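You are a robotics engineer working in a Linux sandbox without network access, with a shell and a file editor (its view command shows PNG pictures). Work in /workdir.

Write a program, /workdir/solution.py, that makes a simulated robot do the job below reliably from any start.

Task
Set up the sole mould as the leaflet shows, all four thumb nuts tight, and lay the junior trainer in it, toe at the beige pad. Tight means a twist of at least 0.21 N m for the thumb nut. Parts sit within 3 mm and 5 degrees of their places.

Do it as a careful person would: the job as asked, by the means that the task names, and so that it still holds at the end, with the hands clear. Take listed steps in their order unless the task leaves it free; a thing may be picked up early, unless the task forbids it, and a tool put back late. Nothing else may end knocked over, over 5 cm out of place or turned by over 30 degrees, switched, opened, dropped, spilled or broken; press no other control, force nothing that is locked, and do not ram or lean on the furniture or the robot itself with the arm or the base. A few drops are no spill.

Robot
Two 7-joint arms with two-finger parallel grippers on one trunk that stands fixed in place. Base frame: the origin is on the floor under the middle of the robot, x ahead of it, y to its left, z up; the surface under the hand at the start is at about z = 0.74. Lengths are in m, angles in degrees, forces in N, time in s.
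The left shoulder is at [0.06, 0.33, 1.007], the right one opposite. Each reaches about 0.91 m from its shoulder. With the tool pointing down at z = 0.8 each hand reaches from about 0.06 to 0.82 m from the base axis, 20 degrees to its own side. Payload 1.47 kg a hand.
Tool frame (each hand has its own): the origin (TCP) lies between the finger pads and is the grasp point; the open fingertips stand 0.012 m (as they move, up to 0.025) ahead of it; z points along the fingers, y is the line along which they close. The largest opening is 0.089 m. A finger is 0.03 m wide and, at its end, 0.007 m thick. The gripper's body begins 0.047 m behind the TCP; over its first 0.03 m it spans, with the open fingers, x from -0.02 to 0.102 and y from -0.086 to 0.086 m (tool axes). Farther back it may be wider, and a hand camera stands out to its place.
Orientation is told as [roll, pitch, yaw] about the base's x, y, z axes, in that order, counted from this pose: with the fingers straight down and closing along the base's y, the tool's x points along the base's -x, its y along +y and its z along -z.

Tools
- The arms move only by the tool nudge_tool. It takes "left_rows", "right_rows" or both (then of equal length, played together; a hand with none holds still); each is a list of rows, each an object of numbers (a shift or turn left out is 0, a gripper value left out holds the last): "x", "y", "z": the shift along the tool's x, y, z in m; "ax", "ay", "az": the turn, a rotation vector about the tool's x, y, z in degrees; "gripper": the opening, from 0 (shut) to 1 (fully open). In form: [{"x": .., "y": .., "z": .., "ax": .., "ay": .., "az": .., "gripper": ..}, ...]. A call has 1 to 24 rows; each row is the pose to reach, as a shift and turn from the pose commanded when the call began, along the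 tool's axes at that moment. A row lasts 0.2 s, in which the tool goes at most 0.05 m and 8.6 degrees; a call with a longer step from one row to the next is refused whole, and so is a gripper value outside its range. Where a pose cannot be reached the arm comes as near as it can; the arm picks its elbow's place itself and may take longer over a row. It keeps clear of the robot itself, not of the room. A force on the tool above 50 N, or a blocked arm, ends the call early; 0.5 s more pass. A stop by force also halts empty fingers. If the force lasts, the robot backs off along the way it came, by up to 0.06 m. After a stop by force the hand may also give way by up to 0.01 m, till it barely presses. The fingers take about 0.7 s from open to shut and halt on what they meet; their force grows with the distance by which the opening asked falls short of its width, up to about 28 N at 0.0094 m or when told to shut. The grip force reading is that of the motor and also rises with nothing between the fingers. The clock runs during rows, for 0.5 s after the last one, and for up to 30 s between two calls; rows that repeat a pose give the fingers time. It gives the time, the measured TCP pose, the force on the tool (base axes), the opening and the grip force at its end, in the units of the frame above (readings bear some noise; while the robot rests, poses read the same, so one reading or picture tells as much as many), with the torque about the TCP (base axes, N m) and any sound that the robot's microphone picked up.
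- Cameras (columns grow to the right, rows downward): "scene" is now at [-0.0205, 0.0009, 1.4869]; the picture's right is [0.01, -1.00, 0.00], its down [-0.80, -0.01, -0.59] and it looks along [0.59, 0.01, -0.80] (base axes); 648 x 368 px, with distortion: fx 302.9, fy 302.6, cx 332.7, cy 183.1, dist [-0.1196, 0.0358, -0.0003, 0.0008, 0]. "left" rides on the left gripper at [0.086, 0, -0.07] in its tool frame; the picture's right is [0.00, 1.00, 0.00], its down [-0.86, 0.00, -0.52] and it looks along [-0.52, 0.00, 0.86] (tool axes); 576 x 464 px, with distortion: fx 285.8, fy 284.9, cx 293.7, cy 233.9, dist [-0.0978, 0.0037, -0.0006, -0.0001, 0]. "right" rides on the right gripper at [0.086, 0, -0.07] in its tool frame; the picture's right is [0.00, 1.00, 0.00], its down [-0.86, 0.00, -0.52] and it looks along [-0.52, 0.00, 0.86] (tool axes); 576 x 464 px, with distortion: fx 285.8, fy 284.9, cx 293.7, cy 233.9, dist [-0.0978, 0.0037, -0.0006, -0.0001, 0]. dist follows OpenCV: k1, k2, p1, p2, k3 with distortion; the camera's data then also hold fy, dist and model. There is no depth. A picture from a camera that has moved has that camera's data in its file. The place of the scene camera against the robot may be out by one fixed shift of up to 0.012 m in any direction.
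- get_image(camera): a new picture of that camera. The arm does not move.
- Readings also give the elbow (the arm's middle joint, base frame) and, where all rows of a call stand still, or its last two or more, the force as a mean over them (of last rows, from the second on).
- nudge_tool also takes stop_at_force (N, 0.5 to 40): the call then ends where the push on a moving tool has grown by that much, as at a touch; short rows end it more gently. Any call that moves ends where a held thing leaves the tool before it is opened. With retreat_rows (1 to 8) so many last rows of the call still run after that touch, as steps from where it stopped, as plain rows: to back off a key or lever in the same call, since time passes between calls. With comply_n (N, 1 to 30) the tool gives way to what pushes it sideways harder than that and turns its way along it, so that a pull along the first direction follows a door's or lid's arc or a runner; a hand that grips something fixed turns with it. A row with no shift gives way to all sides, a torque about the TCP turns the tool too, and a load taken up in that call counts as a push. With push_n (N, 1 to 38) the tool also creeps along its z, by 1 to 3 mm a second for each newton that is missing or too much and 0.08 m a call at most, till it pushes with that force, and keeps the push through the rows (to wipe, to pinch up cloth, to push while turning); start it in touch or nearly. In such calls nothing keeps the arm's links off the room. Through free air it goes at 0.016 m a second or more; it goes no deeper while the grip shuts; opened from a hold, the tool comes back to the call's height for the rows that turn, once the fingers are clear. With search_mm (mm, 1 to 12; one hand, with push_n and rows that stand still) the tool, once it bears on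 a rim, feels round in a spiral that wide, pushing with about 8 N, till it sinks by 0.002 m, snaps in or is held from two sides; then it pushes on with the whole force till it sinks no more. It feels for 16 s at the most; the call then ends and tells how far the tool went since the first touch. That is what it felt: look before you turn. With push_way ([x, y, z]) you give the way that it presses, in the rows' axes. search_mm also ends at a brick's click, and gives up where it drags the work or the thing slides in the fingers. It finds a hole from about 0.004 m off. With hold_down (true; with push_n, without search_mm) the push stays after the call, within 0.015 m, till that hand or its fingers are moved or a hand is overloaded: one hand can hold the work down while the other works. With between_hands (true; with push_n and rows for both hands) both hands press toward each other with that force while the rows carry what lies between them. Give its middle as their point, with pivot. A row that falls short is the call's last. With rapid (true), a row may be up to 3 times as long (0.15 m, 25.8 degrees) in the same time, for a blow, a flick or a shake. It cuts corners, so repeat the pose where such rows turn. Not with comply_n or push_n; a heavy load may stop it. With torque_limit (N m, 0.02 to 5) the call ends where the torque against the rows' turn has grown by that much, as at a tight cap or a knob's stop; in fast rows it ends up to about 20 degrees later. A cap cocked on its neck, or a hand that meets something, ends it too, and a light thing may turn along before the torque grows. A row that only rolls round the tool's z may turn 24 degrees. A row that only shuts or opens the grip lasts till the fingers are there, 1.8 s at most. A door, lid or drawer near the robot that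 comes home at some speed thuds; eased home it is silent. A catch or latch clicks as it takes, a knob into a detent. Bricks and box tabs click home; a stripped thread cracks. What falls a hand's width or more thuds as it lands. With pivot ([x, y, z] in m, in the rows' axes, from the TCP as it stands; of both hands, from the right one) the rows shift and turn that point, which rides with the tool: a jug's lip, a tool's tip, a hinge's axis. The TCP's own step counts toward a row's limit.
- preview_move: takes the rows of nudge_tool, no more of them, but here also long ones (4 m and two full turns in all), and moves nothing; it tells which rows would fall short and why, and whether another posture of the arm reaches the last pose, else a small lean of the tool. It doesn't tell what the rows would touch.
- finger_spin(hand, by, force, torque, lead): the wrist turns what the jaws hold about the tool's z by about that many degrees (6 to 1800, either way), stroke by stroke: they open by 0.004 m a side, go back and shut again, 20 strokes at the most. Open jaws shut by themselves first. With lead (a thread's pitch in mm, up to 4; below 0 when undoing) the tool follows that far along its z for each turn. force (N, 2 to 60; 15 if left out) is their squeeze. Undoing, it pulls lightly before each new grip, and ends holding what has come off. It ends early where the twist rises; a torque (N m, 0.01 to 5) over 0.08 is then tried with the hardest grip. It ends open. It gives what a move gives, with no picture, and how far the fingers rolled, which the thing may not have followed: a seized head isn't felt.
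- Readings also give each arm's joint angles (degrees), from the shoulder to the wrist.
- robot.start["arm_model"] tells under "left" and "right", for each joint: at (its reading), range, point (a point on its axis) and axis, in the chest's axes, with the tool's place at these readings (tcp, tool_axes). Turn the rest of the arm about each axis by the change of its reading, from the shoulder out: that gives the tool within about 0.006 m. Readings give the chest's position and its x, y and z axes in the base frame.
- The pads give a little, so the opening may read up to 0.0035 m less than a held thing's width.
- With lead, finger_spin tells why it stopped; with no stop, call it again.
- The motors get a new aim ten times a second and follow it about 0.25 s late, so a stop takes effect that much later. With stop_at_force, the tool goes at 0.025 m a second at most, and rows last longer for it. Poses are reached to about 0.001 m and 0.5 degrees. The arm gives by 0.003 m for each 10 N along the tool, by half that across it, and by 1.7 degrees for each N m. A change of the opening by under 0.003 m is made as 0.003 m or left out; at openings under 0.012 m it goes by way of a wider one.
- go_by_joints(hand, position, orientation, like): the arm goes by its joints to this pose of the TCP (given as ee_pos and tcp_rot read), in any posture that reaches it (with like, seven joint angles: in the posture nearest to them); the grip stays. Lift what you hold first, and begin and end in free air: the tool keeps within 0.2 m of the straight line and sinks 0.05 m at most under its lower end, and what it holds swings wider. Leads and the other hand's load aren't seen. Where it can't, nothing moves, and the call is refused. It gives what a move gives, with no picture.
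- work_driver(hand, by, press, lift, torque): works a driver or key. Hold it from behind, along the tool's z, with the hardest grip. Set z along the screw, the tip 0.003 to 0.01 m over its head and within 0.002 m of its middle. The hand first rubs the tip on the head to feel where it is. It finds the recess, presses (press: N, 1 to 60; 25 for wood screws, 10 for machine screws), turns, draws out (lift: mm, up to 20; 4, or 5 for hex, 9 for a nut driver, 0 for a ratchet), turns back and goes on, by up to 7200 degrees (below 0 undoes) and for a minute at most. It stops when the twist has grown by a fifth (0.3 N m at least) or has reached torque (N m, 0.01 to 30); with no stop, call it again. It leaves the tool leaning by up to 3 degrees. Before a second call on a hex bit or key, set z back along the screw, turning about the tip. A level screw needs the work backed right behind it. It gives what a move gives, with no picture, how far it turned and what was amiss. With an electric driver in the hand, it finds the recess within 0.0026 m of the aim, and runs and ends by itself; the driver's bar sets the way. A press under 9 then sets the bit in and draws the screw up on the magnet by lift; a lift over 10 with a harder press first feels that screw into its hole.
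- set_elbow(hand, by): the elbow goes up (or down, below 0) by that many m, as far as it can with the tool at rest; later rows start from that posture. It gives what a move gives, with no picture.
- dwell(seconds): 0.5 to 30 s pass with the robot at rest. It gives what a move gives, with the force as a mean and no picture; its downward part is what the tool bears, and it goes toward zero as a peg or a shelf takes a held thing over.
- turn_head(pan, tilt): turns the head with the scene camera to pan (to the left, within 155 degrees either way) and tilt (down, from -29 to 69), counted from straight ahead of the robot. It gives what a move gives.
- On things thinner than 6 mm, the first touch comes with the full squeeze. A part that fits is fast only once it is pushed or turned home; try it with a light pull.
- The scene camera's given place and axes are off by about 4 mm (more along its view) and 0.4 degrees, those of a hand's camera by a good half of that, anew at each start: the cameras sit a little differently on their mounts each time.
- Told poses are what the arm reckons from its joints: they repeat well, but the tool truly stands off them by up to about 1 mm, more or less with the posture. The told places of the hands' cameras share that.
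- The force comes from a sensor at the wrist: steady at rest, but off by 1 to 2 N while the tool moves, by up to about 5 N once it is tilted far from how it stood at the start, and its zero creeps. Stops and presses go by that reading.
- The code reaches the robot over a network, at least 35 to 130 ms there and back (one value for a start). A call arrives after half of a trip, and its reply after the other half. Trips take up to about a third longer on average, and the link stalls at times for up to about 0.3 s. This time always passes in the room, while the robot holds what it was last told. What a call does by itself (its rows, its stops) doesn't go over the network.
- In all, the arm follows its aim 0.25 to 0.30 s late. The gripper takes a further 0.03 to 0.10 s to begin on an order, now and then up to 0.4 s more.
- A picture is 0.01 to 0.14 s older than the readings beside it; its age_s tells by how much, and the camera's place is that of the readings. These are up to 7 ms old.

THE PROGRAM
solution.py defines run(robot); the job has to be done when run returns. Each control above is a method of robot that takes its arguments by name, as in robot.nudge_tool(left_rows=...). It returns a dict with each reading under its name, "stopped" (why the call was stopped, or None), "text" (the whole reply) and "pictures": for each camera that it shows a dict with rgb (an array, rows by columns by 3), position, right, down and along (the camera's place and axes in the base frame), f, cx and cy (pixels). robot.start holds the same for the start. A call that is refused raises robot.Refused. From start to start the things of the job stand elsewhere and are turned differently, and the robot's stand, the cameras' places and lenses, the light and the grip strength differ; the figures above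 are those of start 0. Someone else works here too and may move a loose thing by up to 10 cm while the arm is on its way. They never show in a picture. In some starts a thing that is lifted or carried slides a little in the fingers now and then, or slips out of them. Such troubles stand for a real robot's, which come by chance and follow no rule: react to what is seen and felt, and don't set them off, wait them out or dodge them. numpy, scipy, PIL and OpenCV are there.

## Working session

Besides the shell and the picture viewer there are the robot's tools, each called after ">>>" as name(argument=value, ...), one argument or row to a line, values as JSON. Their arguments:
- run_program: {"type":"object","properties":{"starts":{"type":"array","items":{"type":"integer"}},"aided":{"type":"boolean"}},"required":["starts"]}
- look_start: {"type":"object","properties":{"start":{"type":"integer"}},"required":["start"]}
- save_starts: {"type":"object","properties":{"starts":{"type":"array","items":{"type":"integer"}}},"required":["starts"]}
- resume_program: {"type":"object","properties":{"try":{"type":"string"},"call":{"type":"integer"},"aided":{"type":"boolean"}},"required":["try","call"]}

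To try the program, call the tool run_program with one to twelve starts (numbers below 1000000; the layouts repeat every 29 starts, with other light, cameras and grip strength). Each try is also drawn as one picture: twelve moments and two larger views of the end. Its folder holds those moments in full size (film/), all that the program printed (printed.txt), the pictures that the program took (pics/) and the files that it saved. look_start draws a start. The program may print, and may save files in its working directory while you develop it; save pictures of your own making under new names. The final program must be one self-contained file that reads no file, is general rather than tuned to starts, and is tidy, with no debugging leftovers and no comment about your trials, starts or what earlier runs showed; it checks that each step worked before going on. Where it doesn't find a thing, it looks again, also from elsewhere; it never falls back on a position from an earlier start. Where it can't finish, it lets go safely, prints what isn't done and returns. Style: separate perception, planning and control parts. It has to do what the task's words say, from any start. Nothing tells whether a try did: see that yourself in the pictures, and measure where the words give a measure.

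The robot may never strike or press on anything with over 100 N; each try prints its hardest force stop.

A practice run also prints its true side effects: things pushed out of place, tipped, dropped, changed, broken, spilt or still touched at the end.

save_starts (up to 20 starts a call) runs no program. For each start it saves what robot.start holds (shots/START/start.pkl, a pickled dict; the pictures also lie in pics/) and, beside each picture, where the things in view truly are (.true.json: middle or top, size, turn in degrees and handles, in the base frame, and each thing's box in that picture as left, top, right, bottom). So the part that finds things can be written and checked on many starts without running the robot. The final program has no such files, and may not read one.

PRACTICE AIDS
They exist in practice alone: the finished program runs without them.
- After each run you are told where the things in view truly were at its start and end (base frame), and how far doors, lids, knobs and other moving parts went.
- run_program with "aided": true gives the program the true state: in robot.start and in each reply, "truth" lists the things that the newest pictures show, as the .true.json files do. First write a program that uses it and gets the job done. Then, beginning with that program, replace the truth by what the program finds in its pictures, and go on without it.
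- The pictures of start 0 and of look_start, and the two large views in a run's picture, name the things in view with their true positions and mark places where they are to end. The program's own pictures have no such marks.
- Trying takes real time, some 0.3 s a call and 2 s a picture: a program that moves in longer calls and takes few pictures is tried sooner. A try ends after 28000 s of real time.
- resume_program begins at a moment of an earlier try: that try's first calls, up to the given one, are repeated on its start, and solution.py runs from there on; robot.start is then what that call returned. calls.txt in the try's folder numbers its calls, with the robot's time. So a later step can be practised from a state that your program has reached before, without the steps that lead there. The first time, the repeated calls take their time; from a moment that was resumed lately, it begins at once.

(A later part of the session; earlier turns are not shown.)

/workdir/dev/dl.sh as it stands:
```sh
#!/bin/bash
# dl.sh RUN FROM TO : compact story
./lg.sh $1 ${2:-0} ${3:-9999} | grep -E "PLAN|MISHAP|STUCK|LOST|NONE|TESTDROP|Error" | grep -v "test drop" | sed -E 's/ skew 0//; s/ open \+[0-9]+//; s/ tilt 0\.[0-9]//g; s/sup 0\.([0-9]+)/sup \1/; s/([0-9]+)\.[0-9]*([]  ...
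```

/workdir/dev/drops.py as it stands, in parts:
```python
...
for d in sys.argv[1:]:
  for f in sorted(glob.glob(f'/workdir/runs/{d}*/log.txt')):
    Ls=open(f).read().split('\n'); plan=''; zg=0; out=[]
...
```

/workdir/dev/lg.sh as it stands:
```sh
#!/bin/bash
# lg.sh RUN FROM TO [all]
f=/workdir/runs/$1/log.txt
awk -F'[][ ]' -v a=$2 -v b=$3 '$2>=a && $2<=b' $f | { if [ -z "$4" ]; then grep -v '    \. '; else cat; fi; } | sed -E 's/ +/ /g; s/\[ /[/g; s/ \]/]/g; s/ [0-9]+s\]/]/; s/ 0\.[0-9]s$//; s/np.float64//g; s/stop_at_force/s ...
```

>>> run_program(
  starts=[2,4,5,7,8,10,11,12,13,18,19,21],
  aided=true,
)

```text
start 2: the program ran to its end; ended at 2447 s after 842 calls; force stops 0; side effects: none; picture: runs/024_start2/film.png
truly, at the start (base frame, m): brown sole pad middle [0.474, -0.208, 0.745], turned -100.0 degrees; wall block middle [0.732, 0.274, 0.752], turned -149.0 degrees; wall block middle [0.71, 0.583, 0.752], turned -4.0 degrees; wall block middle [0.771, 0.124, 0.752], turned 27.0 degrees; wall block middle [0.592, 0.585, 0.752], turned -42.0 degrees; wall block middle [0.529, 0.615, 0.752], turned 49.0 degrees; wall block middle [0.754, 0.417, 0.752], turned -101.0 degrees; slotted cover middle [0.627, -0.055, 0.744], turned -96.0 degrees; slotted cover middle [0.628, -0.12, 0.744], turned -91.0 degrees; yellow side pad middle [0.433, -0.042, 0.765], turned -85.0 degrees; yellow side pad middle [0.454, -0.113, 0.765], turned -102.0 degrees; grey heel pad middle [0.417, 0.312, 0.761], turned -77.0 degrees; beige toe pad middle [0.619, 0.286, 0.761], turned 87.0 degrees; heel clamp plate middle [0.41, 0.527, 0.754], turned 103.0 degrees; toe clamp plate middle [0.593, 0.448, 0.755], turned 27.0 degrees; junior trainer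 middle [0.546, -0.351, 0.791], turned 103.0 degrees
truly, at the end (base frame, m): brown sole pad middle [0.501, -0.09, 0.751], turned -99.0 degrees; wall block middle [0.513, 0.191, 0.77], turned -90.0 degrees; wall block middle [0.555, 0.029, 0.77], turned -90.0 degrees; wall block middle [0.513, 0.028, 0.77], turned -90.0 degrees; wall block middle [0.555, 0.191, 0.77], turned -90.0 degrees; wall block middle [0.597, 0.029, 0.77], turned -90.0 degrees; wall block middle [0.597, 0.191, 0.77], turned -90.0 degrees; slotted cover middle [0.555, 0.029, 0.786], turned -90.0 degrees; slotted cover middle [0.628, -0.12, 0.744], turned -91.0 degrees; yellow side pad middle [0.43, -0.016, 0.758], turned -88.0 degrees; yellow side pad middle [0.448, -0.144, 0.749], turned 78.0 degrees; grey heel pad middle [0.434, 0.11, 0.779], turned -90.0 degrees; beige toe pad middle [0.677, 0.11, 0.779], turned -90.0 degrees; heel clamp plate middle [0.434, 0.11, 0.803], turned -90.0 degrees; toe clamp plate middle [0.676, 0.11, 0.803], turned -91.0 degrees; junior trainer middle [0.555, 0.104, 0.816], turned -90.0 degrees
STUCK a sole pad was not found
STUCK a slotted cover could not be put in
STUCK a yellow side pad could not be put in
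Not done: sole pad not in place, slotted cover not in place, yellow side pad not in place, thumb nut not tight.
t=2447 calls 842 cpu 959 [(50, 'test drop'), (100, 'test drop'), (152, 'test drop'), (204, 'test drop'), (219, 'wall block has been moved'), (268, 'slotted cover has been moved'), (286, 'slotted cover has been moved'), (305, 'slotted cover has been moved')]

start 4: the program ran to its end; ended at 1168 s after 676 calls; force stops 0; side effects: none; picture: runs/024_start4/film.png
truly, at the start (base frame, m): brown sole pad middle [0.5, -0.302, 0.745], turned -83.0 degrees; wall block middle [0.832, 0.45, 0.752], turned 140.0 degrees; wall block middle [0.88, 0.304, 0.752], turned 54.0 degrees; wall block middle [0.596, 0.575, 0.752], turned 119.0 degrees; wall block middle [0.713, 0.212, 0.752], turned 58.0 degrees; wall block middle [0.757, 0.457, 0.752], turned -110.0 degrees; wall block middle [0.744, 0.29, 0.752], turned 143.0 degrees; slotted cover middle [0.668, -0.14, 0.744], turned -92.0 degrees; slotted cover middle [0.645, -0.202, 0.744], turned -92.0 degrees; yellow side pad middle [0.422, -0.134, 0.765], turned -102.0 degrees; yellow side pad middle [0.444, -0.19, 0.765], turned -93.0 degrees; grey heel pad middle [0.405, 0.237, 0.761], turned -161.0 degrees; beige toe pad middle [0.569, 0.219, 0.761], turned -47.0 degrees; heel clamp plate middle [0.393, 0.477, 0.743], turned -163.0 degrees; toe clamp plate middle [0.57, 0.416, 0.755], turned -65.0 degrees; junior trainer middle [0.568, -0.427, 0.791], turned -98.0 degrees
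truly, at the end (base frame, m): wall block middle [0.513, -0.071, 0.77], turned 90.0 degrees; wall block middle [0.514, 0.091, 0.77], turned -89.0 degrees; wall block middle [0.555, 0.091, 0.77], turned 90.0 degrees; wall block middle [0.597, 0.091, 0.77], turned 90.0 degrees; wall block middle [0.597, -0.071, 0.77], turned -88.0 degrees; wall block middle [0.554, -0.071, 0.77], turned 90.0 degrees; slotted cover middle [0.555, -0.071, 0.786], turned -90.0 degrees; slotted cover middle [0.572, -0.113, 0.744], turned -91.0 degrees; yellow side pad middle [0.556, 0.064, 0.783], turned -90.0 degrees; yellow side pad middle [0.556, -0.044, 0.783], turned -90.0 degrees; grey heel pad middle [0.434, 0.01, 0.779], turned -89.0 degrees; beige toe pad middle [0.676, 0.009, 0.779], turned -90.0 degrees; heel clamp plate middle [0.435, 0.01, 0.803], turned -90.0 degrees; toe clamp plate middle [0.675, 0.011, 0.803], turned -90.0 degrees; junior trainer middle [0.556, 0.012, 0.819], turned -90.0 degrees; thumb nut middle [0.701, 0.047, 0.822], turned 74.0 degrees
STUCK no hand can take the slotted cover
Not done: slotted cover not in place, thumb nut not tight.
t=1168 calls 676 cpu 205 [(50, 'test drop'), (101, 'test drop'), (220, 'test drop'), (232, 'slotted cover has been moved'), (241, 'right arm did not get through (stopp'), (349, 'test drop'), (400, 'right arm did not get through (stopp'), (419, 'right arm did not get through (stopp')]

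start 5: the program ran to its end; ended at 2991 s after 1466 calls; force stops 0; side effects: none; picture: runs/024_start5/film.png
truly, at the start (base frame, m): brown sole pad middle [0.519, -0.376, 0.745], turned -91.0 degrees; wall block middle [0.71, 0.083, 0.752], turned 91.0 degrees; wall block middle [0.825, 0.301, 0.752], turned -152.0 degrees; wall block middle [0.622, 0.426, 0.752], turned 66.0 degrees; wall block middle [0.736, 0.457, 0.752], turned -159.0 degrees; wall block middle [0.73, 0.249, 0.752], turned 118.0 degrees; wall block middle [0.698, 0.317, 0.752], turned -80.0 degrees; slotted cover middle [0.62, -0.238, 0.744], turned -96.0 degrees; slotted cover middle [0.64, -0.301, 0.744], turned -89.0 degrees; yellow side pad middle [0.422, -0.262, 0.765], turned -93.0 degrees; yellow side pad middle [0.442, -0.304, 0.765], turned -90.0 degrees; grey heel pad middle [0.426, 0.131, 0.761], turned -29.0 degrees; beige toe pad middle [0.589, 0.113, 0.761], turned -72.0 degrees; heel clamp plate middle [0.424, 0.365, 0.751], turned 134.0 degrees; toe clamp plate middle [0.577, 0.3, 0.755], turned -87.0 degrees; junior trainer middle [0.598, -0.555, 0.791], turned -45.0 degrees
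truly, at the end (base frame, m): brown sole pad middle [0.555, -0.09, 0.763], turned -90.0 degrees; wall block middle [0.555, -0.171, 0.77], turned 90.0 degrees; wall block middle [0.513, -0.171, 0.77], turned -90.0 degrees; wall block middle [0.609, -0.166, 0.778], turned 61.0 degrees; wall block middle [0.513, -0.009, 0.77], turned 90.0 degrees; wall block middle [0.554, -0.009, 0.77], turned 90.0 degrees; wall block middle [0.596, -0.009, 0.77], turned -90.0 degrees; slotted cover middle [0.554, -0.17, 0.791], turned -89.0 degrees; slotted cover middle [0.555, -0.009, 0.786], turned -90.0 degrees; yellow side pad middle [0.424, -0.229, 0.749], turned 175.0 degrees; yellow side pad middle [0.562, -0.308, 0.765], turned 145.0 degrees; grey heel pad middle [0.433, -0.09, 0.779], turned -90.0 degrees; beige toe pad middle [0.676, -0.089, 0.779], turned -90.0 degrees; heel clamp plate middle [0.433, -0.091, 0.803], turned -90.0 degrees; toe clamp plate middle [0.676, -0.089, 0.803], turned -90.0 degrees; junior trainer middle [0.553, -0.089, 0.819], turned -90.0 degrees
STUCK no hand can take the wall block
STUCK a yellow side pad could not be put in
STUCK a junior trainer was not found
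Not done: wall block not in place, yellow side pad not in place, junior trainer not in place, thumb nut not tight.
t=2991 calls 1466 cpu 1011 [(50, 'test drop'), (87, 'test drop'), (155, 'test drop'), (176, 'wall block on its end has been moved'), (229, 'wall block does not go in'), (248, 'wall block does not go in'), (267, 'wall block does not go in'), (286, 'wall block does not go in')]

start 7: the program ran to its end; ended at 792 s after 482 calls; force stops 0; side effects: none; picture: runs/024_start7/film.png
truly, at the start (base frame, m): brown sole pad middle [0.474, -0.426, 0.745], turned -92.0 degrees; wall block middle [0.772, -0.119, 0.752], turned 123.0 degrees; wall block middle [0.627, 0.436, 0.752], turned -136.0 degrees; wall block middle [0.751, 0.215, 0.752], turned 164.0 degrees; wall block middle [0.74, 0.451, 0.752], turned -118.0 degrees; wall block middle [0.857, 0.234, 0.752], turned 160.0 degrees; wall block middle [0.737, 0.337, 0.752], turned -153.0 degrees; slotted cover middle [0.695, -0.247, 0.744], turned -85.0 degrees; slotted cover middle [0.614, -0.316, 0.744], turned -91.0 degrees; yellow side pad middle [0.429, -0.229, 0.765], turned -88.0 degrees; yellow side pad middle [0.438, -0.3, 0.765], turned -96.0 degrees; grey heel pad middle [0.436, 0.107, 0.761], turned 100.0 degrees; beige toe pad middle [0.576, 0.099, 0.761], turned -88.0 degrees; heel clamp plate middle [0.411, 0.307, 0.755], turned 163.0 degrees; toe clamp plate middle [0.576, 0.274, 0.755], turned -84.0 degrees; junior trainer middle [0.521, -0.559, 0.791], turned -103.0 degrees
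truly, at the end (base frame, m): brown sole pad middle [0.555, -0.09, 0.763], turned -90.0 degrees; wall block middle [0.597, -0.009, 0.77], turned 90.0 degrees; wall block middle [0.513, -0.01, 0.77], turned -90.0 degrees; wall block middle [0.555, -0.171, 0.77], turned 90.0 degrees; wall block middle [0.555, -0.01, 0.77], turned -90.0 degrees; wall block middle [0.596, -0.171, 0.77], turned 90.0 degrees; wall block middle [0.512, -0.171, 0.77], turned 90.0 degrees; slotted cover middle [0.555, -0.171, 0.786], turned -90.0 degrees; slotted cover middle [0.553, 0.025, 0.753], turned -90.0 degrees; yellow side pad middle [0.556, -0.144, 0.783], turned -90.0 degrees; yellow side pad middle [0.555, -0.036, 0.783], turned -90.0 degrees; grey heel pad middle [0.433, -0.09, 0.779], turned -90.0 degrees; beige toe pad middle [0.676, -0.09, 0.779], turned -90.0 degrees; heel clamp plate middle [0.433, -0.09, 0.803], turned -90.0 degrees; toe clamp plate middle [0.676, -0.09, 0.803], turned -90.0 degrees; junior trainer middle [0.556, -0.09, 0.819], turned -90.0 degrees
STUCK no hand can take the slotted cover
Not done: slotted cover not in place, thumb nut not tight.
t=792 calls 482 cpu 70 [(134, 'test drop'), (245, 'test drop'), (334, 'test drop'), (423, 'test drop')]

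start 8: the program ran to its end; ended at 949 s after 570 calls; force stops 0; side effects: none; picture: runs/024_start8/film.png
truly, at the start (base frame, m): brown sole pad middle [0.466, -0.172, 0.745], turned -88.0 degrees; wall block middle [0.8, 0.479, 0.752], turned 171.0 degrees; wall block middle [0.704, 0.268, 0.752], turned -108.0 degrees; wall block middle [0.741, 0.45, 0.752], turned 17.0 degrees; wall block middle [0.647, 0.304, 0.752], turned -64.0 degrees; wall block middle [0.828, 0.553, 0.752], turned 132.0 degrees; wall block middle [0.688, 0.389, 0.752], turned -141.0 degrees; slotted cover middle [0.773, 0.033, 0.744], turned 0.0 degrees; slotted cover middle [0.856, -0.292, 0.744], turned 156.0 degrees; yellow side pad middle [0.422, -0.034, 0.765], turned -82.0 degrees; yellow side pad middle [0.422, -0.097, 0.765], turned -94.0 degrees; grey heel pad middle [0.432, 0.326, 0.761], turned -89.0 degrees; beige toe pad middle [0.556, 0.307, 0.761], turned -87.0 degrees; heel clamp plate middle [0.578, 0.628, 0.743], turned 10.0 degrees; toe clamp plate middle [0.536, 0.486, 0.755], turned 80.0 degrees; junior trainer middle [0.521, -0.359, 0.791], turned -143.0 degrees
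truly, at the end (base frame, m): brown sole pad middle [0.555, 0.11, 0.763], turned -90.0 degrees; wall block middle [0.513, 0.028, 0.77], turned -90.0 degrees; wall block middle [0.597, 0.191, 0.77], turned -90.0 degrees; wall block middle [0.555, 0.191, 0.77], turned -90.0 degrees; wall block middle [0.556, 0.029, 0.77], turned -90.0 degrees; wall block middle [0.596, 0.029, 0.77], turned 90.0 degrees; wall block middle [0.514, 0.191, 0.77], turned 90.0 degrees; slotted cover middle [0.555, 0.191, 0.786], turned 90.0 degrees; slotted cover middle [0.555, 0.029, 0.786], turned -90.0 degrees; yellow side pad middle [0.555, 0.164, 0.783], turned -90.0 degrees; yellow side pad middle [0.555, 0.056, 0.783], turned -90.0 degrees; grey heel pad middle [0.435, 0.11, 0.779], turned -90.0 degrees; beige toe pad middle [0.677, 0.11, 0.779], turned -90.0 degrees; heel clamp plate middle [0.434, 0.11, 0.803], turned -90.0 degrees; toe clamp plate middle [0.676, 0.11, 0.803], turned -90.0 degrees; junior trainer middle [0.556, 0.11, 0.819], turned -90.0 degrees
Not done: thumb nut not tight.
t=949 calls 570 cpu 69 [(82, 'test drop'), (111, 'wall block has been moved'), (138, 'test drop'), (273, 'slotted cover cannot be put in as it'), (307, 'test drop'), (346, 'test drop'), (383, 'test drop'), (473, 'test drop')]

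start 10: the program ran to its end; ended at 836 s after 513 calls; force stops 0; side effects: none; picture: runs/024_start10/film.png
truly, at the start (base frame, m): brown sole pad middle [0.507, -0.199, 0.745], turned -85.0 degrees; wall block middle [0.715, 0.284, 0.752], turned 61.0 degrees; wall block middle [0.743, 0.346, 0.752], turned -145.0 degrees; wall block middle [0.754, -0.039, 0.752], turned 112.0 degrees; wall block middle [0.753, 0.488, 0.752], turned 135.0 degrees; wall block middle [0.68, 0.449, 0.752], turned -65.0 degrees; wall block middle [0.855, 0.547, 0.752], turned -27.0 degrees; slotted cover middle [0.613, -0.049, 0.744], turned -91.0 degrees; slotted cover middle [0.632, -0.112, 0.744], turned -97.0 degrees; yellow side pad middle [0.402, -0.021, 0.765], turned -119.0 degrees; yellow side pad middle [0.439, -0.104, 0.765], turned -84.0 degrees; grey heel pad middle [0.411, 0.298, 0.761], turned -48.0 degrees; beige toe pad middle [0.563, 0.295, 0.761], turned -87.0 degrees; heel clamp plate middle [0.686, 0.589, 0.743], turned 88.0 degrees; toe clamp plate middle [0.556, 0.474, 0.752], turned 176.0 degrees; junior trainer middle [0.581, -0.329, 0.791], turned 98.0 degrees
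truly, at the end (base frame, m): brown sole pad middle [0.556, 0.11, 0.763], turned -90.0 degrees; wall block middle [0.597, 0.19, 0.77], turned 90.0 degrees; wall block middle [0.514, 0.19, 0.77], turned -90.0 degrees; wall block middle [0.597, 0.029, 0.77], turned 90.0 degrees; wall block middle [0.556, 0.028, 0.77], turned 90.0 degrees; wall block middle [0.556, 0.191, 0.77], turned -90.0 degrees; wall block middle [0.513, 0.029, 0.77], turned -90.0 degrees; slotted cover middle [0.556, 0.029, 0.786], turned -90.0 degrees; slotted cover middle [0.555, 0.19, 0.786], turned -90.0 degrees; yellow side pad middle [0.555, 0.163, 0.783], turned -90.0 degrees; yellow side pad middle [0.556, 0.056, 0.783], turned -90.0 degrees; grey heel pad middle [0.434, 0.11, 0.779], turned -91.0 degrees; beige toe pad middle [0.676, 0.109, 0.779], turned -90.0 degrees; heel clamp plate middle [0.434, 0.109, 0.803], turned -90.0 degrees; toe clamp plate middle [0.675, 0.11, 0.803], turned -90.0 degrees; junior trainer middle [0.555, 0.109, 0.819], turned -90.0 degrees
Not done: thumb nut not tight.
t=836 calls 513 cpu 82 [(68, 'test drop'), (97, 'wall block has been moved'), (254, 'test drop'), (273, 'yellow side pad on its side did not '), (275, 'right arm did not get through (None)'), (325, 'test drop')]

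start 11: the program ran to its end; ended at 1715 s after 708 calls; force stops 0; side effects: none; picture: runs/024_start11/film.png
truly, at the start (base frame, m): brown sole pad middle [0.494, -0.294, 0.745], turned -93.0 degrees; wall block middle [0.699, 0.168, 0.752], turned -74.0 degrees; wall block middle [0.769, -0.116, 0.752], turned 86.0 degrees; wall block middle [0.787, 0.346, 0.752], turned -171.0 degrees; wall block middle [0.715, 0.239, 0.752], turned 96.0 degrees; wall block middle [0.859, 0.439, 0.752], turned 128.0 degrees; wall block middle [0.767, 0.211, 0.752], turned 163.0 degrees; slotted cover middle [0.612, -0.146, 0.744], turned -97.0 degrees; slotted cover middle [0.624, -0.22, 0.744], turned -89.0 degrees; yellow side pad middle [0.434, -0.144, 0.765], turned -96.0 degrees; yellow side pad middle [0.423, -0.199, 0.765], turned -89.0 degrees; grey heel pad middle [0.445, 0.221, 0.761], turned -83.0 degrees; beige toe pad middle [0.587, 0.224, 0.761], turned 94.0 degrees; heel clamp plate middle [0.451, 0.434, 0.752], turned -38.0 degrees; toe clamp plate middle [0.607, 0.449, 0.755], turned -60.0 degrees; junior trainer middle [0.492, -0.483, 0.791], turned 179.0 degrees
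truly, at the end (base frame, m): brown sole pad middle [0.555, 0.01, 0.763], turned -90.0 degrees; wall block middle [0.555, -0.072, 0.77], turned -90.0 degrees; wall block middle [0.597, 0.09, 0.77], turned -90.0 degrees; wall block middle [0.513, 0.091, 0.77], turned 90.0 degrees; wall block middle [0.555, 0.091, 0.77], turned 90.0 degrees; wall block middle [0.613, 0.243, 0.751], turned -68.0 degrees; wall block middle [0.597, -0.071, 0.77], turned 90.0 degrees; slotted cover middle [0.555, -0.071, 0.786], turned -90.0 degrees; slotted cover middle [0.555, 0.091, 0.786], turned -90.0 degrees; yellow side pad middle [0.555, -0.044, 0.783], turned -90.0 degrees; yellow side pad middle [0.554, 0.064, 0.783], turned -90.0 degrees; grey heel pad middle [0.434, 0.01, 0.779], turned -90.0 degrees; beige toe pad middle [0.676, 0.01, 0.779], turned -90.0 degrees; heel clamp plate middle [0.434, 0.009, 0.803], turned -90.0 degrees; toe clamp plate middle [0.676, 0.01, 0.803], turned -90.0 degrees; junior trainer middle [0.526, -0.163, 0.77], turned 76.0 degrees
STUCK no hand can take the wall block
STUCK a junior trainer was not found
Not done: wall block not in place, junior trainer not in place, thumb nut not tight.
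t=1715 calls 708 cpu 452 [(43, 'sole pad has been moved'), (45, 'sole pad has been moved'), (106, 'test drop'), (164, 'test drop'), (219, 'test drop'), (232, 'slotted cover has been moved'), (244, 'slotted cover has been moved'), (255, 'slotted cover has been moved')]

start 12: the program ran to its end; ended at 944 s after 531 calls; force stops 0; side effects: none; picture: runs/024_start12/film.png
truly, at the start (base frame, m): brown sole pad middle [0.479, -0.205, 0.745], turned -84.0 degrees; wall block middle [0.692, 0.488, 0.752], turned 140.0 degrees; wall block middle [0.836, 0.393, 0.752], turned 51.0 degrees; wall block middle [0.536, 0.594, 0.752], turned -2.0 degrees; wall block middle [0.74, 0.286, 0.752], turned -110.0 degrees; wall block middle [0.754, 0.625, 0.752], turned 56.0 degrees; wall block middle [0.628, 0.574, 0.752], turned -152.0 degrees; slotted cover middle [0.635, -0.054, 0.744], turned -90.0 degrees; slotted cover middle [0.765, 0.068, 0.744], turned -12.0 degrees; yellow side pad middle [0.418, -0.039, 0.765], turned -95.0 degrees; yellow side pad middle [0.435, -0.122, 0.765], turned 85.0 degrees; grey heel pad middle [0.425, 0.297, 0.761], turned -81.0 degrees; beige toe pad middle [0.628, 0.307, 0.761], turned -78.0 degrees; heel clamp plate middle [0.418, 0.473, 0.755], turned 166.0 degrees; toe clamp plate middle [0.563, 0.47, 0.755], turned -90.0 degrees; junior trainer middle [0.512, -0.349, 0.791], turned 76.0 degrees
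truly, at the end (base frame, m): brown sole pad middle [0.555, 0.11, 0.763], turned -90.0 degrees; wall block middle [0.556, 0.029, 0.77], turned 90.0 degrees; wall block middle [0.513, 0.191, 0.77], turned -91.0 degrees; wall block middle [0.555, 0.191, 0.77], turned -90.0 degrees; wall block middle [0.597, 0.191, 0.77], turned -90.0 degrees; wall block middle [0.597, 0.029, 0.77], turned 90.0 degrees; wall block middle [0.512, 0.029, 0.77], turned 90.0 degrees; slotted cover middle [0.555, 0.029, 0.786], turned 90.0 degrees; slotted cover middle [0.765, 0.068, 0.744], turned -12.0 degrees; yellow side pad middle [0.556, 0.056, 0.783], turned -90.0 degrees; yellow side pad middle [0.555, 0.164, 0.783], turned 90.0 degrees; grey heel pad middle [0.434, 0.111, 0.779], turned -90.0 degrees; beige toe pad middle [0.677, 0.11, 0.779], turned -90.0 degrees; heel clamp plate middle [0.433, 0.11, 0.803], turned -90.0 degrees; toe clamp plate middle [0.677, 0.11, 0.803], turned -90.0 degrees; junior trainer middle [0.556, 0.11, 0.819], turned -90.0 degrees
STUCK no hand can take the slotted cover
Not done: slotted cover not in place, thumb nut not tight.
t=944 calls 531 cpu 129 [(174, 'test drop'), (213, 'test drop'), (254, 'test drop'), (379, 'test drop'), (502, 'test drop')]

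start 13: the program ran to its end; ended at 1104 s after 625 calls; force stops 0; side effects: none; picture: runs/024_start13/film.png
truly, at the start (base frame, m): brown sole pad middle [0.527, -0.249, 0.745], turned -90.0 degrees; wall block middle [0.78, 0.284, 0.752], turned 81.0 degrees; wall block middle [0.726, 0.305, 0.752], turned 84.0 degrees; wall block middle [0.518, 0.543, 0.752], turned -145.0 degrees; wall block middle [0.744, 0.212, 0.752], turned 123.0 degrees; wall block middle [0.767, 0.443, 0.752], turned -78.0 degrees; wall block middle [0.731, 0.502, 0.752], turned -76.0 degrees; slotted cover middle [0.671, -0.094, 0.744], turned -89.0 degrees; slotted cover middle [0.675, -0.159, 0.744], turned -88.0 degrees; yellow side pad middle [0.47, -0.083, 0.765], turned -100.0 degrees; yellow side pad middle [0.48, -0.149, 0.765], turned -85.0 degrees; grey heel pad middle [0.483, 0.246, 0.761], turned -89.0 degrees; beige toe pad middle [0.614, 0.267, 0.761], turned -89.0 degrees; heel clamp plate middle [0.467, 0.427, 0.755], turned -91.0 degrees; toe clamp plate middle [0.856, 0.54, 0.743], turned -170.0 degrees; junior trainer middle [0.577, -0.422, 0.791], turned 27.0 degrees
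truly, at the end (base frame, m): brown sole pad middle [0.606, 0.06, 0.763], turned -90.0 degrees; wall block middle [0.563, 0.141, 0.77], turned 90.0 degrees; wall block middle [0.648, -0.022, 0.77], turned 90.0 degrees; wall block middle [0.563, -0.021, 0.77], turned 90.0 degrees; wall block middle [0.605, -0.021, 0.77], turned 90.0 degrees; wall block middle [0.647, 0.141, 0.77], turned -90.0 degrees; wall block middle [0.605, 0.141, 0.77], turned -90.0 degrees; slotted cover middle [0.605, 0.141, 0.786], turned -90.0 degrees; slotted cover middle [0.605, -0.021, 0.786], turned -90.0 degrees; yellow side pad middle [0.605, 0.005, 0.783], turned -90.0 degrees; yellow side pad middle [0.605, 0.113, 0.783], turned -90.0 degrees; grey heel pad middle [0.484, 0.06, 0.779], turned -90.0 degrees; beige toe pad middle [0.727, 0.06, 0.779], turned -90.0 degrees; heel clamp plate middle [0.484, 0.06, 0.803], turned -90.0 degrees; toe clamp plate middle [0.727, 0.06, 0.803], turned -90.0 degrees; junior trainer middle [0.607, 0.061, 0.819], turned -90.0 degrees
Not done: thumb nut not tight.
t=1104 calls 625 cpu 92 [(99, 'test drop'), (156, 'test drop'), (251, 'slotted cover has been moved'), (268, 'test drop'), (304, 'test drop'), (446, 'test drop'), (502, 'test drop'), (595, 'test drop')]

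start 18: the program ran to its end; ended at 1261 s after 608 calls; force stops 0; side effects: none; picture: runs/024_start18/film.png
truly, at the start (base frame, m): brown sole pad middle [0.481, -0.286, 0.745], turned -90.0 degrees; wall block middle [0.813, 0.314, 0.752], turned 11.0 degrees; wall block middle [0.715, 0.179, 0.752], turned -91.0 degrees; wall block middle [0.71, 0.331, 0.752], turned 104.0 degrees; wall block middle [0.764, 0.063, 0.752], turned -126.0 degrees; wall block middle [0.737, 0.238, 0.752], turned 83.0 degrees; wall block middle [0.715, 0.396, 0.752], turned -141.0 degrees; slotted cover middle [0.58, -0.139, 0.744], turned -76.0 degrees; slotted cover middle [0.627, -0.21, 0.744], turned -90.0 degrees; yellow side pad middle [0.412, -0.126, 0.765], turned 108.0 degrees; yellow side pad middle [0.457, -0.213, 0.765], turned -96.0 degrees; grey heel pad middle [0.408, 0.204, 0.761], turned -94.0 degrees; beige toe pad middle [0.593, 0.215, 0.761], turned -125.0 degrees; heel clamp plate middle [0.413, 0.338, 0.752], turned -90.0 degrees; toe clamp plate middle [0.559, 0.491, 0.749], turned 57.0 degrees; junior trainer middle [0.541, -0.475, 0.791], turned 70.0 degrees
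truly, at the end (base frame, m): brown sole pad middle [0.554, 0.01, 0.763], turned -90.0 degrees; wall block middle [0.512, 0.091, 0.77], turned 90.0 degrees; wall block middle [0.555, -0.072, 0.77], turned -90.0 degrees; wall block middle [0.597, 0.091, 0.77], turned 90.0 degrees; wall block middle [0.597, -0.071, 0.77], turned -90.0 degrees; wall block middle [0.555, 0.091, 0.77], turned 91.0 degrees; wall block middle [0.662, 0.184, 0.751], turned 30.0 degrees; slotted cover middle [0.555, -0.071, 0.786], turned -90.0 degrees; slotted cover middle [0.555, 0.091, 0.786], turned -90.0 degrees; yellow side pad middle [0.555, 0.063, 0.783], turned 90.0 degrees; yellow side pad middle [0.554, -0.044, 0.783], turned -90.0 degrees; grey heel pad middle [0.434, 0.011, 0.779], turned -90.0 degrees; beige toe pad middle [0.676, 0.01, 0.779], turned -91.0 degrees; heel clamp plate middle [0.435, 0.01, 0.803], turned -90.0 degrees; toe clamp plate middle [0.677, 0.01, 0.803], turned -90.0 degrees; junior trainer middle [0.556, 0.009, 0.819], turned -90.0 degrees
STUCK no hand can take the wall block
Not done: wall block not in place, thumb nut not tight.
t=1261 calls 608 cpu 381 [(83, 'test drop'), (96, 'wall block has been moved'), (145, 'test drop'), (156, 'wall block on its side has been move'), (198, 'left arm did not get through (stoppe'), (264, 'test drop'), (368, 'test drop'), (425, 'heel clamp plate did not come up')]

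start 19: the program ran to its end; ended at 2305 s after 1501 calls; force stops 0; side effects: none; picture: runs/024_start19/film.png
truly, at the start (base frame, m): brown sole pad middle [0.507, -0.339, 0.745], turned -91.0 degrees; wall block middle [0.848, 0.291, 0.752], turned 173.0 degrees; wall block middle [0.788, 0.313, 0.752], turned 158.0 degrees; wall block middle [0.735, 0.177, 0.752], turned -75.0 degrees; wall block middle [0.619, 0.251, 0.752], turned 86.0 degrees; wall block middle [0.694, 0.095, 0.752], turned 140.0 degrees; wall block middle [0.759, 0.089, 0.752], turned 128.0 degrees; slotted cover middle [0.639, -0.185, 0.744], turned -93.0 degrees; slotted cover middle [0.618, -0.246, 0.744], turned -87.0 degrees; yellow side pad middle [0.441, -0.191, 0.765], turned -91.0 degrees; yellow side pad middle [0.435, -0.253, 0.765], turned -104.0 degrees; grey heel pad middle [0.431, 0.154, 0.761], turned -165.0 degrees; beige toe pad middle [0.582, 0.154, 0.761], turned -170.0 degrees; heel clamp plate middle [0.409, 0.461, 0.752], turned -44.0 degrees; toe clamp plate middle [0.597, 0.36, 0.752], turned -4.0 degrees; junior trainer middle [0.529, -0.456, 0.791], turned -100.0 degrees
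truly, at the end (base frame, m): brown sole pad middle [0.555, -0.041, 0.763], turned -90.0 degrees; wall block middle [0.513, 0.041, 0.77], turned -90.0 degrees; wall block middle [0.596, 0.041, 0.77], turned 90.0 degrees; wall block middle [0.555, -0.121, 0.77], turned -90.0 degrees; wall block middle [0.554, 0.041, 0.77], turned 90.0 degrees; wall block middle [0.514, -0.122, 0.77], turned 90.0 degrees; wall block middle [0.597, -0.121, 0.77], turned 90.0 degrees; slotted cover middle [0.565, 0.013, 0.768], turned -88.0 degrees; slotted cover middle [0.556, -0.121, 0.786], turned -90.0 degrees; yellow side pad middle [0.555, -0.094, 0.783], turned -90.0 degrees; yellow side pad middle [0.44, -0.222, 0.765], turned -98.0 degrees; grey heel pad middle [0.431, 0.156, 0.761], turned -162.0 degrees; beige toe pad middle [0.676, -0.04, 0.79], turned -90.0 degrees; heel clamp plate middle [0.409, 0.461, 0.752], turned -44.0 degrees; toe clamp plate middle [0.597, 0.36, 0.752], turned -4.0 degrees; junior trainer middle [0.529, -0.456, 0.791], turned -100.0 degrees
STUCK no hand can take the slotted cover
STUCK a yellow side pad could not be put in
per_width'],out[h+'_finger_force'],'j',np.round(out[h+'_joint angles']).astype(int),('STOP '+out['stopped'][:150]) if out['stopped'] else '',('SOUND %s'%snd) if snd else '')
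                      ~~~^^^^^^^^^^^^^^^^^^^^
  File "solution.py", line 2169, in _mi
    if len(_S['mis'])>_MOST or _S['n']>_LONG: raise _Abort()
                                              ^^^^^^^^^^^^^^
<run_path>._Abort

t=2304 calls 1501 cpu 598 [(86, 'test drop'), (174, 'wall block did not come up'), (211, 'test drop'), (226, 'e is no room for that grip'), (275, 'test drop'), (291, 'slotted cover has been moved'), (324, 'test drop'), (346, 'fingers did not close on the slotted')]

start 21: the program ran to its end; ended at 2048 s after 853 calls; force stops 0; side effects: none; picture: runs/024_start21/film.png
truly, at the start (base frame, m): brown sole pad middle [0.484, -0.399, 0.745], turned -79.0 degrees; wall block middle [0.764, -0.251, 0.752], turned 165.0 degrees; wall block middle [0.69, 0.058, 0.752], turned -169.0 degrees; wall block middle [0.763, -0.128, 0.752], turned 40.0 degrees; wall block middle [0.895, 0.331, 0.752], turned 133.0 degrees; wall block middle [0.583, 0.418, 0.752], turned -119.0 degrees; wall block middle [0.69, 0.197, 0.752], turned 158.0 degrees; slotted cover middle [0.614, -0.228, 0.744], turned -91.0 degrees; slotted cover middle [0.625, -0.301, 0.744], turned -86.0 degrees; yellow side pad middle [0.415, -0.245, 0.765], turned -80.0 degrees; yellow side pad middle [0.443, -0.302, 0.765], turned -83.0 degrees; grey heel pad middle [0.447, 0.132, 0.761], turned -11.0 degrees; beige toe pad middle [0.592, 0.127, 0.761], turned -96.0 degrees; heel clamp plate middle [0.423, 0.343, 0.752], turned -64.0 degrees; toe clamp plate middle [0.826, 0.219, 0.743], turned -23.0 degrees; junior trainer middle [0.545, -0.543, 0.791], turned -107.0 degrees
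truly, at the end (base frame, m): brown sole pad middle [0.555, -0.09, 0.763], turned -90.0 degrees; wall block middle [0.598, -0.171, 0.77], turned 90.0 degrees; wall block middle [0.597, -0.009, 0.773], turned -91.0 degrees; wall block middle [0.513, -0.009, 0.77], turned 90.0 degrees; wall block middle [0.513, -0.171, 0.77], turned 90.0 degrees; wall block middle [0.555, -0.171, 0.77], turned -90.0 degrees; slotted cover middle [0.614, -0.228, 0.744], turned -91.0 degrees; slotted cover middle [0.555, -0.172, 0.786], turned -90.0 degrees; yellow side pad middle [0.553, -0.023, 0.794], turned -91.0 degrees; yellow side pad middle [0.556, -0.144, 0.783], turned -90.0 degrees; grey heel pad middle [0.434, -0.09, 0.779], turned -90.0 degrees; beige toe pad middle [0.676, -0.09, 0.779], turned -90.0 degrees; heel clamp plate middle [0.434, -0.091, 0.803], turned -90.0 degrees; toe clamp plate middle [0.677, -0.09, 0.803], turned -90.0 degrees; junior trainer middle [0.555, -0.09, 0.819], turned -90.0 degrees; thumb nut middle [0.407, -0.06, 0.822], turned -166.0 degrees
STUCK no hand can take the wall block
STUCK a slotted cover could not be put in
STUCK a yellow side pad could not be put in
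Not done: wall block not in place, slotted cover not in place, yellow side pad not in place, thumb nut not tight.
t=2048 calls 853 cpu 707 [(83, 'test drop'), (98, 'e is no room for that grip'), (120, 'fingers did not close on the wall bl'), (177, 'test drop'), (209, 'wall block has been moved'), (236, 'test drop'), (321, 'fingers did not close on the slotted'), (329, 'fingers did not close on the slotted')]
```

```bash
cd /workdir/dev; cat > st.sh <<'E'
#!/bin/bash
# st.sh RUN : troubles only, with the plan before each
./dl.sh $1 ${2:-0} ${3:-9999} | awk '{ if ($2=="PLAN" && $0 !~ /RELAY|none| on its|upside/) {p=$0; next} if (p!="" && ($2=="MISHAP" || $2=="lost")) print p; p=""; if ($0 !~ /has been moved/) print }' | sed -E 's/ yaw / y/g; s/ cost / c/; s/MISHAP (the )?/!/; s/TESTDROP/DROP/; s/ [0-9.]+s$//; s/\]\.[0-9]/]/' | cut -c1-${W2:-105}
E
chmod +x st.sh; for s in 2; do echo == $s; W=190 ./st.sh 024_start$s | head -64; done
```

```text
== 2
[50] DROP sole pad at [520 -30 818]
[59] ? pad not found near [535 29 740]
[66] ? pad not found near [450 0 740]
[73] ? pad not found near [760 0 740]
[73] STUCK a sole pad was not found
[100] DROP block at [592 585 780]
[109] ? block [592 585 739] y143 sup 99 Δ [0 0 -0] 0 tilt 0
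[152] DROP block at [771 124 802]
[161] ? block [773 129 739] y30 sup 100 Δ [0 1 -0] 0 tilt 0
[204] DROP block at [542 40 806]
[214] ? block [557 127 757] y-0 sup 100 Δ [0 0 -0] -0 tilt 180
[214] PLAN block r L 0 c0 [557 127 757] y-0 >[512 28 757]
[219] lost ['block']
[227] ? block [496 128 757] y-0 sup 99 Δ [0 0 -0] -0 tilt 180
[266] PLAN cover r L 8 c0 [628 -119 740] y89 >[554 190 781]
[268] lost ['cover']
[274] ? not found near [628 -119 740]
[283] ? cover [628 -119 739] y89 sup 80 Δ [0 0 0] 0 tilt 0
[283] PLAN cover r L 8 c0 [628 -119 739] y89 >[554 190 781]
[286] lost ['cover']
[292] ? not found near [628 -119 740]
[301] ? cover [628 -118 740] y89 sup 79 Δ [0 1 0] 0 tilt 0
[301] PLAN cover r L 8 c0 [628 -118 740] y89 >[554 190 781]
[305] lost ['cover']
[311] ? not found near [628 -118 740]
[320] ? cover [629 -119 739] y89 sup 80 Δ [1 0 0] 0 tilt 0
[320] PLAN cover r L 8 c0 [629 -119 739] y89 >[554 190 781]
[323] lost ['cover']
[329] ? not found near [629 -119 740]
[338] ? cover [628 -118 739] y89 sup 79 Δ [0 1 0] 0 tilt 0
[338] PLAN cover r L 8 c0 [628 -118 739] y89 >[554 190 781]
[341] lost ['cover']
[347] ? not found near [628 -118 740]
[356] ? cover [629 -119 738] y89 sup 80 Δ [1 0 -0] 0 tilt 0
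[356] PLAN cover r L 8 c0 [629 -119 738] y89 >[554 190 781]
[359] lost ['cover']
[365] ? not found near [629 -119 740]
[374] ? cover [629 -118 739] y89 sup 80 Δ [1 1 0] 0 tilt 0
[374] PLAN cover r L 8 c0 [629 -118 739] y89 >[554 190 781]
[378] lost ['cover']
[384] ? not found near [629 -118 740]
[394] ? cover [629 -119 739] y89 sup 80 Δ [1 0 -0] 0 tilt 0
[394] PLAN cover r L 8 c0 [629 -119 739] y89 >[554 190 781]
[397] lost ['cover']
[403] ? not found near [629 -119 740]
[412] ? cover [629 -118 739] y89 sup 79 Δ [1 1 0] 0 tilt 0
[412] PLAN cover r L 8 c0 [629 -118 739] y89 >[554 190 781]
[415] lost ['cover']
[421] ? not found near [629 -118 740]
[430] ? cover [629 -119 739] y89 sup 80 Δ [1 1 0] 0 tilt 0
[430] PLAN cover r L 8 c0 [629 -119 739] y89 >[554 190 781]
[433] lost ['cover']
[439] ? not found near [629 -119 740]
[449] ? cover [629 -119 739] y89 sup 79 Δ [1 0 0] 0 tilt 0
[449] PLAN cover r L 8 c0 [629 -119 739] y89 >[554 190 781]
[453] lost ['cover']
[459] ? not found near [629 -119 740]
[468] ? cover [628 -118 740] y88 tilt 1 sup 79 Δ [1 1 1] -0 tilt 0
[468] PLAN cover r L 8 c0 [628 -118 740] y88 tilt 1 >[554 190 781]
[471] lost ['cover']
[477] ? not found near [628 -118 740]
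[486] ? cover [629 -119 739] y89 sup 80 Δ [1 0 0] 0 tilt 0
[486] PLAN cover r L 8 c0 [629 -119 739] y89 >[554 190 781]
[489] lost ['cover']
```

```bash
cd /workdir/dev; for a in "4 215 262" "5 150 250" "7 240 262" "11 160 260" "12 205 275" "18 140 215" "19 270 350" "21 80 240"; do set -- $a; echo == $1; W=190 ./st.sh 024_start$1 $2 $3 | head -14; done
```

```text
== 4
[220] DROP cover at [555 -70 805]
[229] ? cover [572 -112 739] y89 sup 100 Δ [0 0 0] 0 tilt 0
[229] PLAN cover r L 0 c2 [667 -139 740] y87 >[555 -70 781]
[232] lost ['cover']
[232] PLAN cover r L 0 c1 [670 -150 739] y97 >[555 -70 781]
[241] !r arm did not get through (stopped in row 4 (right hand): the held thing l the tool; the commanded
[250] ? cover [671 -143 739] y98 sup 100 Δ [0 0 0] -0 tilt 0
== 5
[155] DROP block at [596 -170 802]
[166] ? not found near [597 -169 740]
[174] ? block on its end [563 -84 794] y78 tilt 18 sup 70 Δ [7 -70 40] -11 tilt 0
[174] PLAN block on its end r L -32 c2 [563 -84 794] y78 tilt 18 >[566 -421 751] tilt 90 RELAY
[176] lost ['block on its end']
[183] ? not found near [563 -84 740]
[193] ? not found near [450 0 740]
[200] ? block on its end [530 212 739] y117 tilt 45 sup 85 Δ [-22 233 -18] 27 tilt 0
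[216] PLAN block l L 32 c2 [823 302 739] y27 >[596 -170 757]
[229] !block does not go in
[235] PLAN block l L 32 c2 [823 301 739] y-152 >[596 -170 757]
[248] !block does not go in
== 7
[245] DROP cover at [554 -9 804]
[254] ? cover [798 -42 751] y-0 tilt 31 sup 71 Δ [248 -68 2] 89 tilt 45
[254] PLAN none cover
[254] PLAN none cover
[254] STUCK no hand can take the cover
== 11
[164] DROP block at [622 220 808]
[173] ? block on its side [610 230 739] y7 tilt 2 sup 87
[173] PLAN block l L 8 c6 [787 344 740] y8 >[516 144 740] RELAY
[208] PLAN none block
[208] PLAN none block
[208] STUCK no hand can take the block
[219] DROP cover at [554 -71 804]
[228] ? cover [553 -63 788] y90 tilt 16 sup 72
[228] PLAN cover l L 0 c0 [553 -63 788] y90 tilt 16 >[554 -71 782]
[232] lost ['cover']
[239] ? cover [554 -63 787] y90 tilt 13 sup 75
[239] PLAN cover l L 0 c0 [554 -63 787] y90 tilt 13 >[554 -71 782]
[244] lost ['cover']
[251] ? cover [554 -64 787] y90 tilt 13 sup 77
== 12
[212] DROP pad at [455 -92 803]
[222] ? pad [437 -120 740] y84 sup 99 Δ [0 -0 0] 0 tilt 0
[253] DROP pad at [555 163 805]
[263] ? pad [543 136 767] y90 sup 99 Δ [0 0 -0] -0 tilt 0
== 18
[145] DROP block at [636 84 806]
[154] ? block on its side [540 -68 816] y89 tilt 19 sup 71 Δ [-10 4 56] -0 tilt 0
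[154] PLAN block on its side l L -32 c2 [540 -68 816] y89 tilt 19 >[535 -328 752] tilt 90 RELAY
[156] lost ['block on its side']
[163] ? not found near [540 -68 740]
[173] ? block on its side [663 185 737] y32 tilt 1 sup 78 Δ [1 0 -2] 2 tilt 90
[189] PLAN block l L 16 c4 [812 314 739] y11 >[496 156 740] RELAY
[198] !l arm did not get through (stopped in row 8 (left hand): the held thing left the tool; the command
[207] ? block on its side [619 310 739] y165 tilt 3 sup 88 Δ [-1 -1 -0] 71 tilt 90
[207] PLAN block on its side l L 24 c6 [619 310 739] y165 tilt 3 >[524 -328 740] RELAY
== 19
[275] DROP cover at [586 -184 807]
[284] ? cover [614 -248 739] y91 sup 100 Δ [0 -0 0] -0 tilt 0
[284] PLAN cover r L 0 c0 [614 -248 739] y91 >[555 -121 781]
[291] lost ['cover']
[297] ? cover [649 -245 739] y91 sup 98 Δ [0 -1 0] 0 tilt 0
[324] DROP cover at [555 40 807]
[335] ? cover [563 9 767] y94 tilt 20 sup 100 Δ [0 -0 -0] -0 tilt 20
[335] PLAN cover r L -40 skew -36 c47 [563 9 767] y94 tilt 20 >[603 -248 740] RELAY
[346] !fingers did not close on the cover
[346] PLAN cover r L 40 skew -36 c47 [565 7 767] y94 tilt 20 >[603 -248 740] RELAY
[349] lost ['cover']
== 21
[83] DROP block at [622 12 807]
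[93] ? block on its side [676 136 740] y37 tilt 2 sup 91 Δ [1 -0 0] -73 tilt 90
[93] PLAN block on its side l L -24 c8 [676 136 740] y37 tilt 2 >[432 -384 740] RELAY
[98] !there is no room for that grip
[98] PLAN block on its side l L -16 c9 [675 137 740] y38 >[508 52 740] RELAY
[111] PLAN block on its side l L -32 c5 [507 52 739] y30 >[573 402 752] tilt 90 RELAY
[120] !fingers did not close on the block on its side
[120] PLAN block on its side r L 0 c5 [508 51 739] y30 >[492 -396 739] RELAY
[136] PLAN block on its side r L -32 c2 [493 -396 739] y150 >[562 -421 751] tilt 90 RELAY
[177] DROP block at [597 -9 802]
[188] ? not found near [597 -9 740]
[197] ? not found near [450 0 740]
[204] ? block on its side [599 -4 764] y90 tilt 30 sup 89 Δ [1 -0 0] 0 tilt 60
[204] PLAN block r L 16 c1 [764 -250 739] y165 >[597 -171 758]
```

```bash
cd /workdir/dev; cat drops.py; grep -H -E "held thing left|did not come up|has slipped" ../runs/0{10,11,21,22,23,24}*/log.txt | grep MISHAP | sed -E 's/.*runs\///; s/\/log.txt//' | cut -c1-110
```

```text
import sys,re,glob
for d in sys.argv[1:]:
  for f in sorted(glob.glob(f'/workdir/runs/{d}*/log.txt')):
    Ls=open(f).read().split('\n'); plan=''; zg=0; out=[]
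    for i,l in enumerate(Ls):
        if ' PLAN ' in l: plan=re.sub(r' at \[.*?\]',' ',l.split('PLAN ')[1]).split(' skew')[0]
        m=re.search(r'\. nudge \w (\d+) .*?\[ *(\S+) +(\S+) +(\S+) *\] F',l)
        if m and 'stop_at_force' in l: g=[float(m.group(k)) for k in (2,3,4)]
        if 'held thing left' in l and m and 'MISHAP' not in l:
            p=[float(m.group(k)) for k in (2,3,4)]
            after=[re.search(r'vs truth.*?tilt \d+',x) for x in Ls[i:i+25] if (' rest ' in x or 'ABOUT' in x)]
            out.append('  %s DROP %s | %s up %.0f along %.0f | %s'%(l.split()[0],plan,re.search(r'row \d+',l).group(0)+'/'+m.group(1),p[2]-g[2],((p[0]-g[0])**2+(p[1]-g[1])**2)**.5,[re.sub(' +',' ',a.group(0)) for a in after if a][:1]))
        if 'SLID' in l: out.append('  %s SLID %s %s'%(l.split()[0],plan,re.sub(' +',' ',l.split('d(tool)')[1])[:90]))
        if 'has been moved' in l and 'MISHAP' in l: out.append('  %s MOVED %s'%(l.split()[0],plan))
    print(f.split('/')[3]); print('\n'.join(out[:14])) if out else 0
010_start0:[337 545s] MISHAP the toe clamp plate did not come up
010_start0:[348 557s] MISHAP the toe clamp plate did not come up
010_start1:[298 476s] MISHAP the beige toe pad did not come up
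010_start1:[334 538s] MISHAP the grey heel pad did not come up
010_start1:[382 619s] MISHAP the toe clamp plate did not come up
010_start1:[401 648s] MISHAP the toe clamp plate did not come up
010_start1:[420 677s] MISHAP the toe clamp plate did not come up
010_start1:[461 740s] MISHAP the left arm did not get through (stopped in row 18 (left hand): the held thing l
010_start1:[481 770s] MISHAP the left arm did not get through (stopped in row 12 (left hand): the held thing l
010_start1:[527 857s] MISHAP the right arm did not get through (stopped in row 8 (right hand): the held thing 
010_start13:[292 434s] MISHAP the grey heel pad did not come up
010_start5:[393 633s] MISHAP the left arm did not get through (stopped in row 22 (left hand): the held thing l
010_start5:[414 672s] MISHAP the right arm did not get through (stopped in row 6 (right hand): the held thing 
010_start5:[436 713s] MISHAP the right arm did not get through (stopped in row 3 (right hand): the held thing 
010_start5:[459 762s] MISHAP the right arm did not get through (stopped in row 3 (right hand): the held thing 
010_start5:[483 815s] MISHAP the right arm did not get through (stopped in row 4 (right hand): the held thing 
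011_start4:[130 211s] MISHAP the left arm did not get through (stopped in row 9 (left hand): the held thing le
011_start4:[272 453s] MISHAP the left arm did not get through (stopped in row 8 (left hand): the held thing le
011_start7:[49 113s] MISHAP the sole pad did not come up
011_start7:[72 158s] MISHAP the sole pad did not come up
021_start1:[116 199s] MISHAP the left arm did not get through (stopped in row 4 (left hand): the held thing le
021_start1:[281 486s] MISHAP the slotted cover did not come up
021_start1:[401 661s] MISHAP the left arm did not get through (stopped in row 13 (left hand): the held thing l
021_start1:[480 809s] MISHAP the right arm did not get through (stopped in row 1 (right hand): the held thing 
021_start16:[59 134s] MISHAP the sole pad did not come up
021_start16:[318 479s] MISHAP the left arm did not get through (stopped in row 5 (left hand): the held thing l
021_start16:[646 1142s] MISHAP the right arm did not get through (stopped in row 18 (right hand): the held thi
023_start0:[203 420s] MISHAP the yellow side pad on its side did not come up
023_start6:[238 595s] MISHAP the yellow side pad on its side did not come up
023_start6:[258 647s] MISHAP the yellow side pad on its side did not come up
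023_start6:[278 699s] MISHAP the yellow side pad on its side did not come up
024_start10:[273 468s] MISHAP the yellow side pad on its side did not come up
024_start18:[198 487s] MISHAP the left arm did not get through (stopped in row 8 (left hand): the held thing l
024_start18:[425 964s] MISHAP the heel clamp plate did not come up
024_start19:[174 288s] MISHAP the wall block did not come up
024_start19:[915 1296s] MISHAP the right arm did not get through (stopped in row 15 (right hand): the held thi
024_start4:[241 410s] MISHAP the right arm did not get through (stopped in row 4 (right hand): the held thing 
024_start4:[400 676s] MISHAP the right arm did not get through (stopped in row 7 (right hand): the held thing 
024_start4:[419 714s] MISHAP the right arm did not get through (stopped in row 10 (right hand): the held thing
024_start4:[440 756s] MISHAP the left arm did not get through (stopped in row 18 (left hand): the held thing l
024_start4:[510 872s] MISHAP the thumb nut did not come up
024_start4:[527 901s] MISHAP the thumb nut did not come upgrep: ../runs/022*/log.txt: No such file or directory
```

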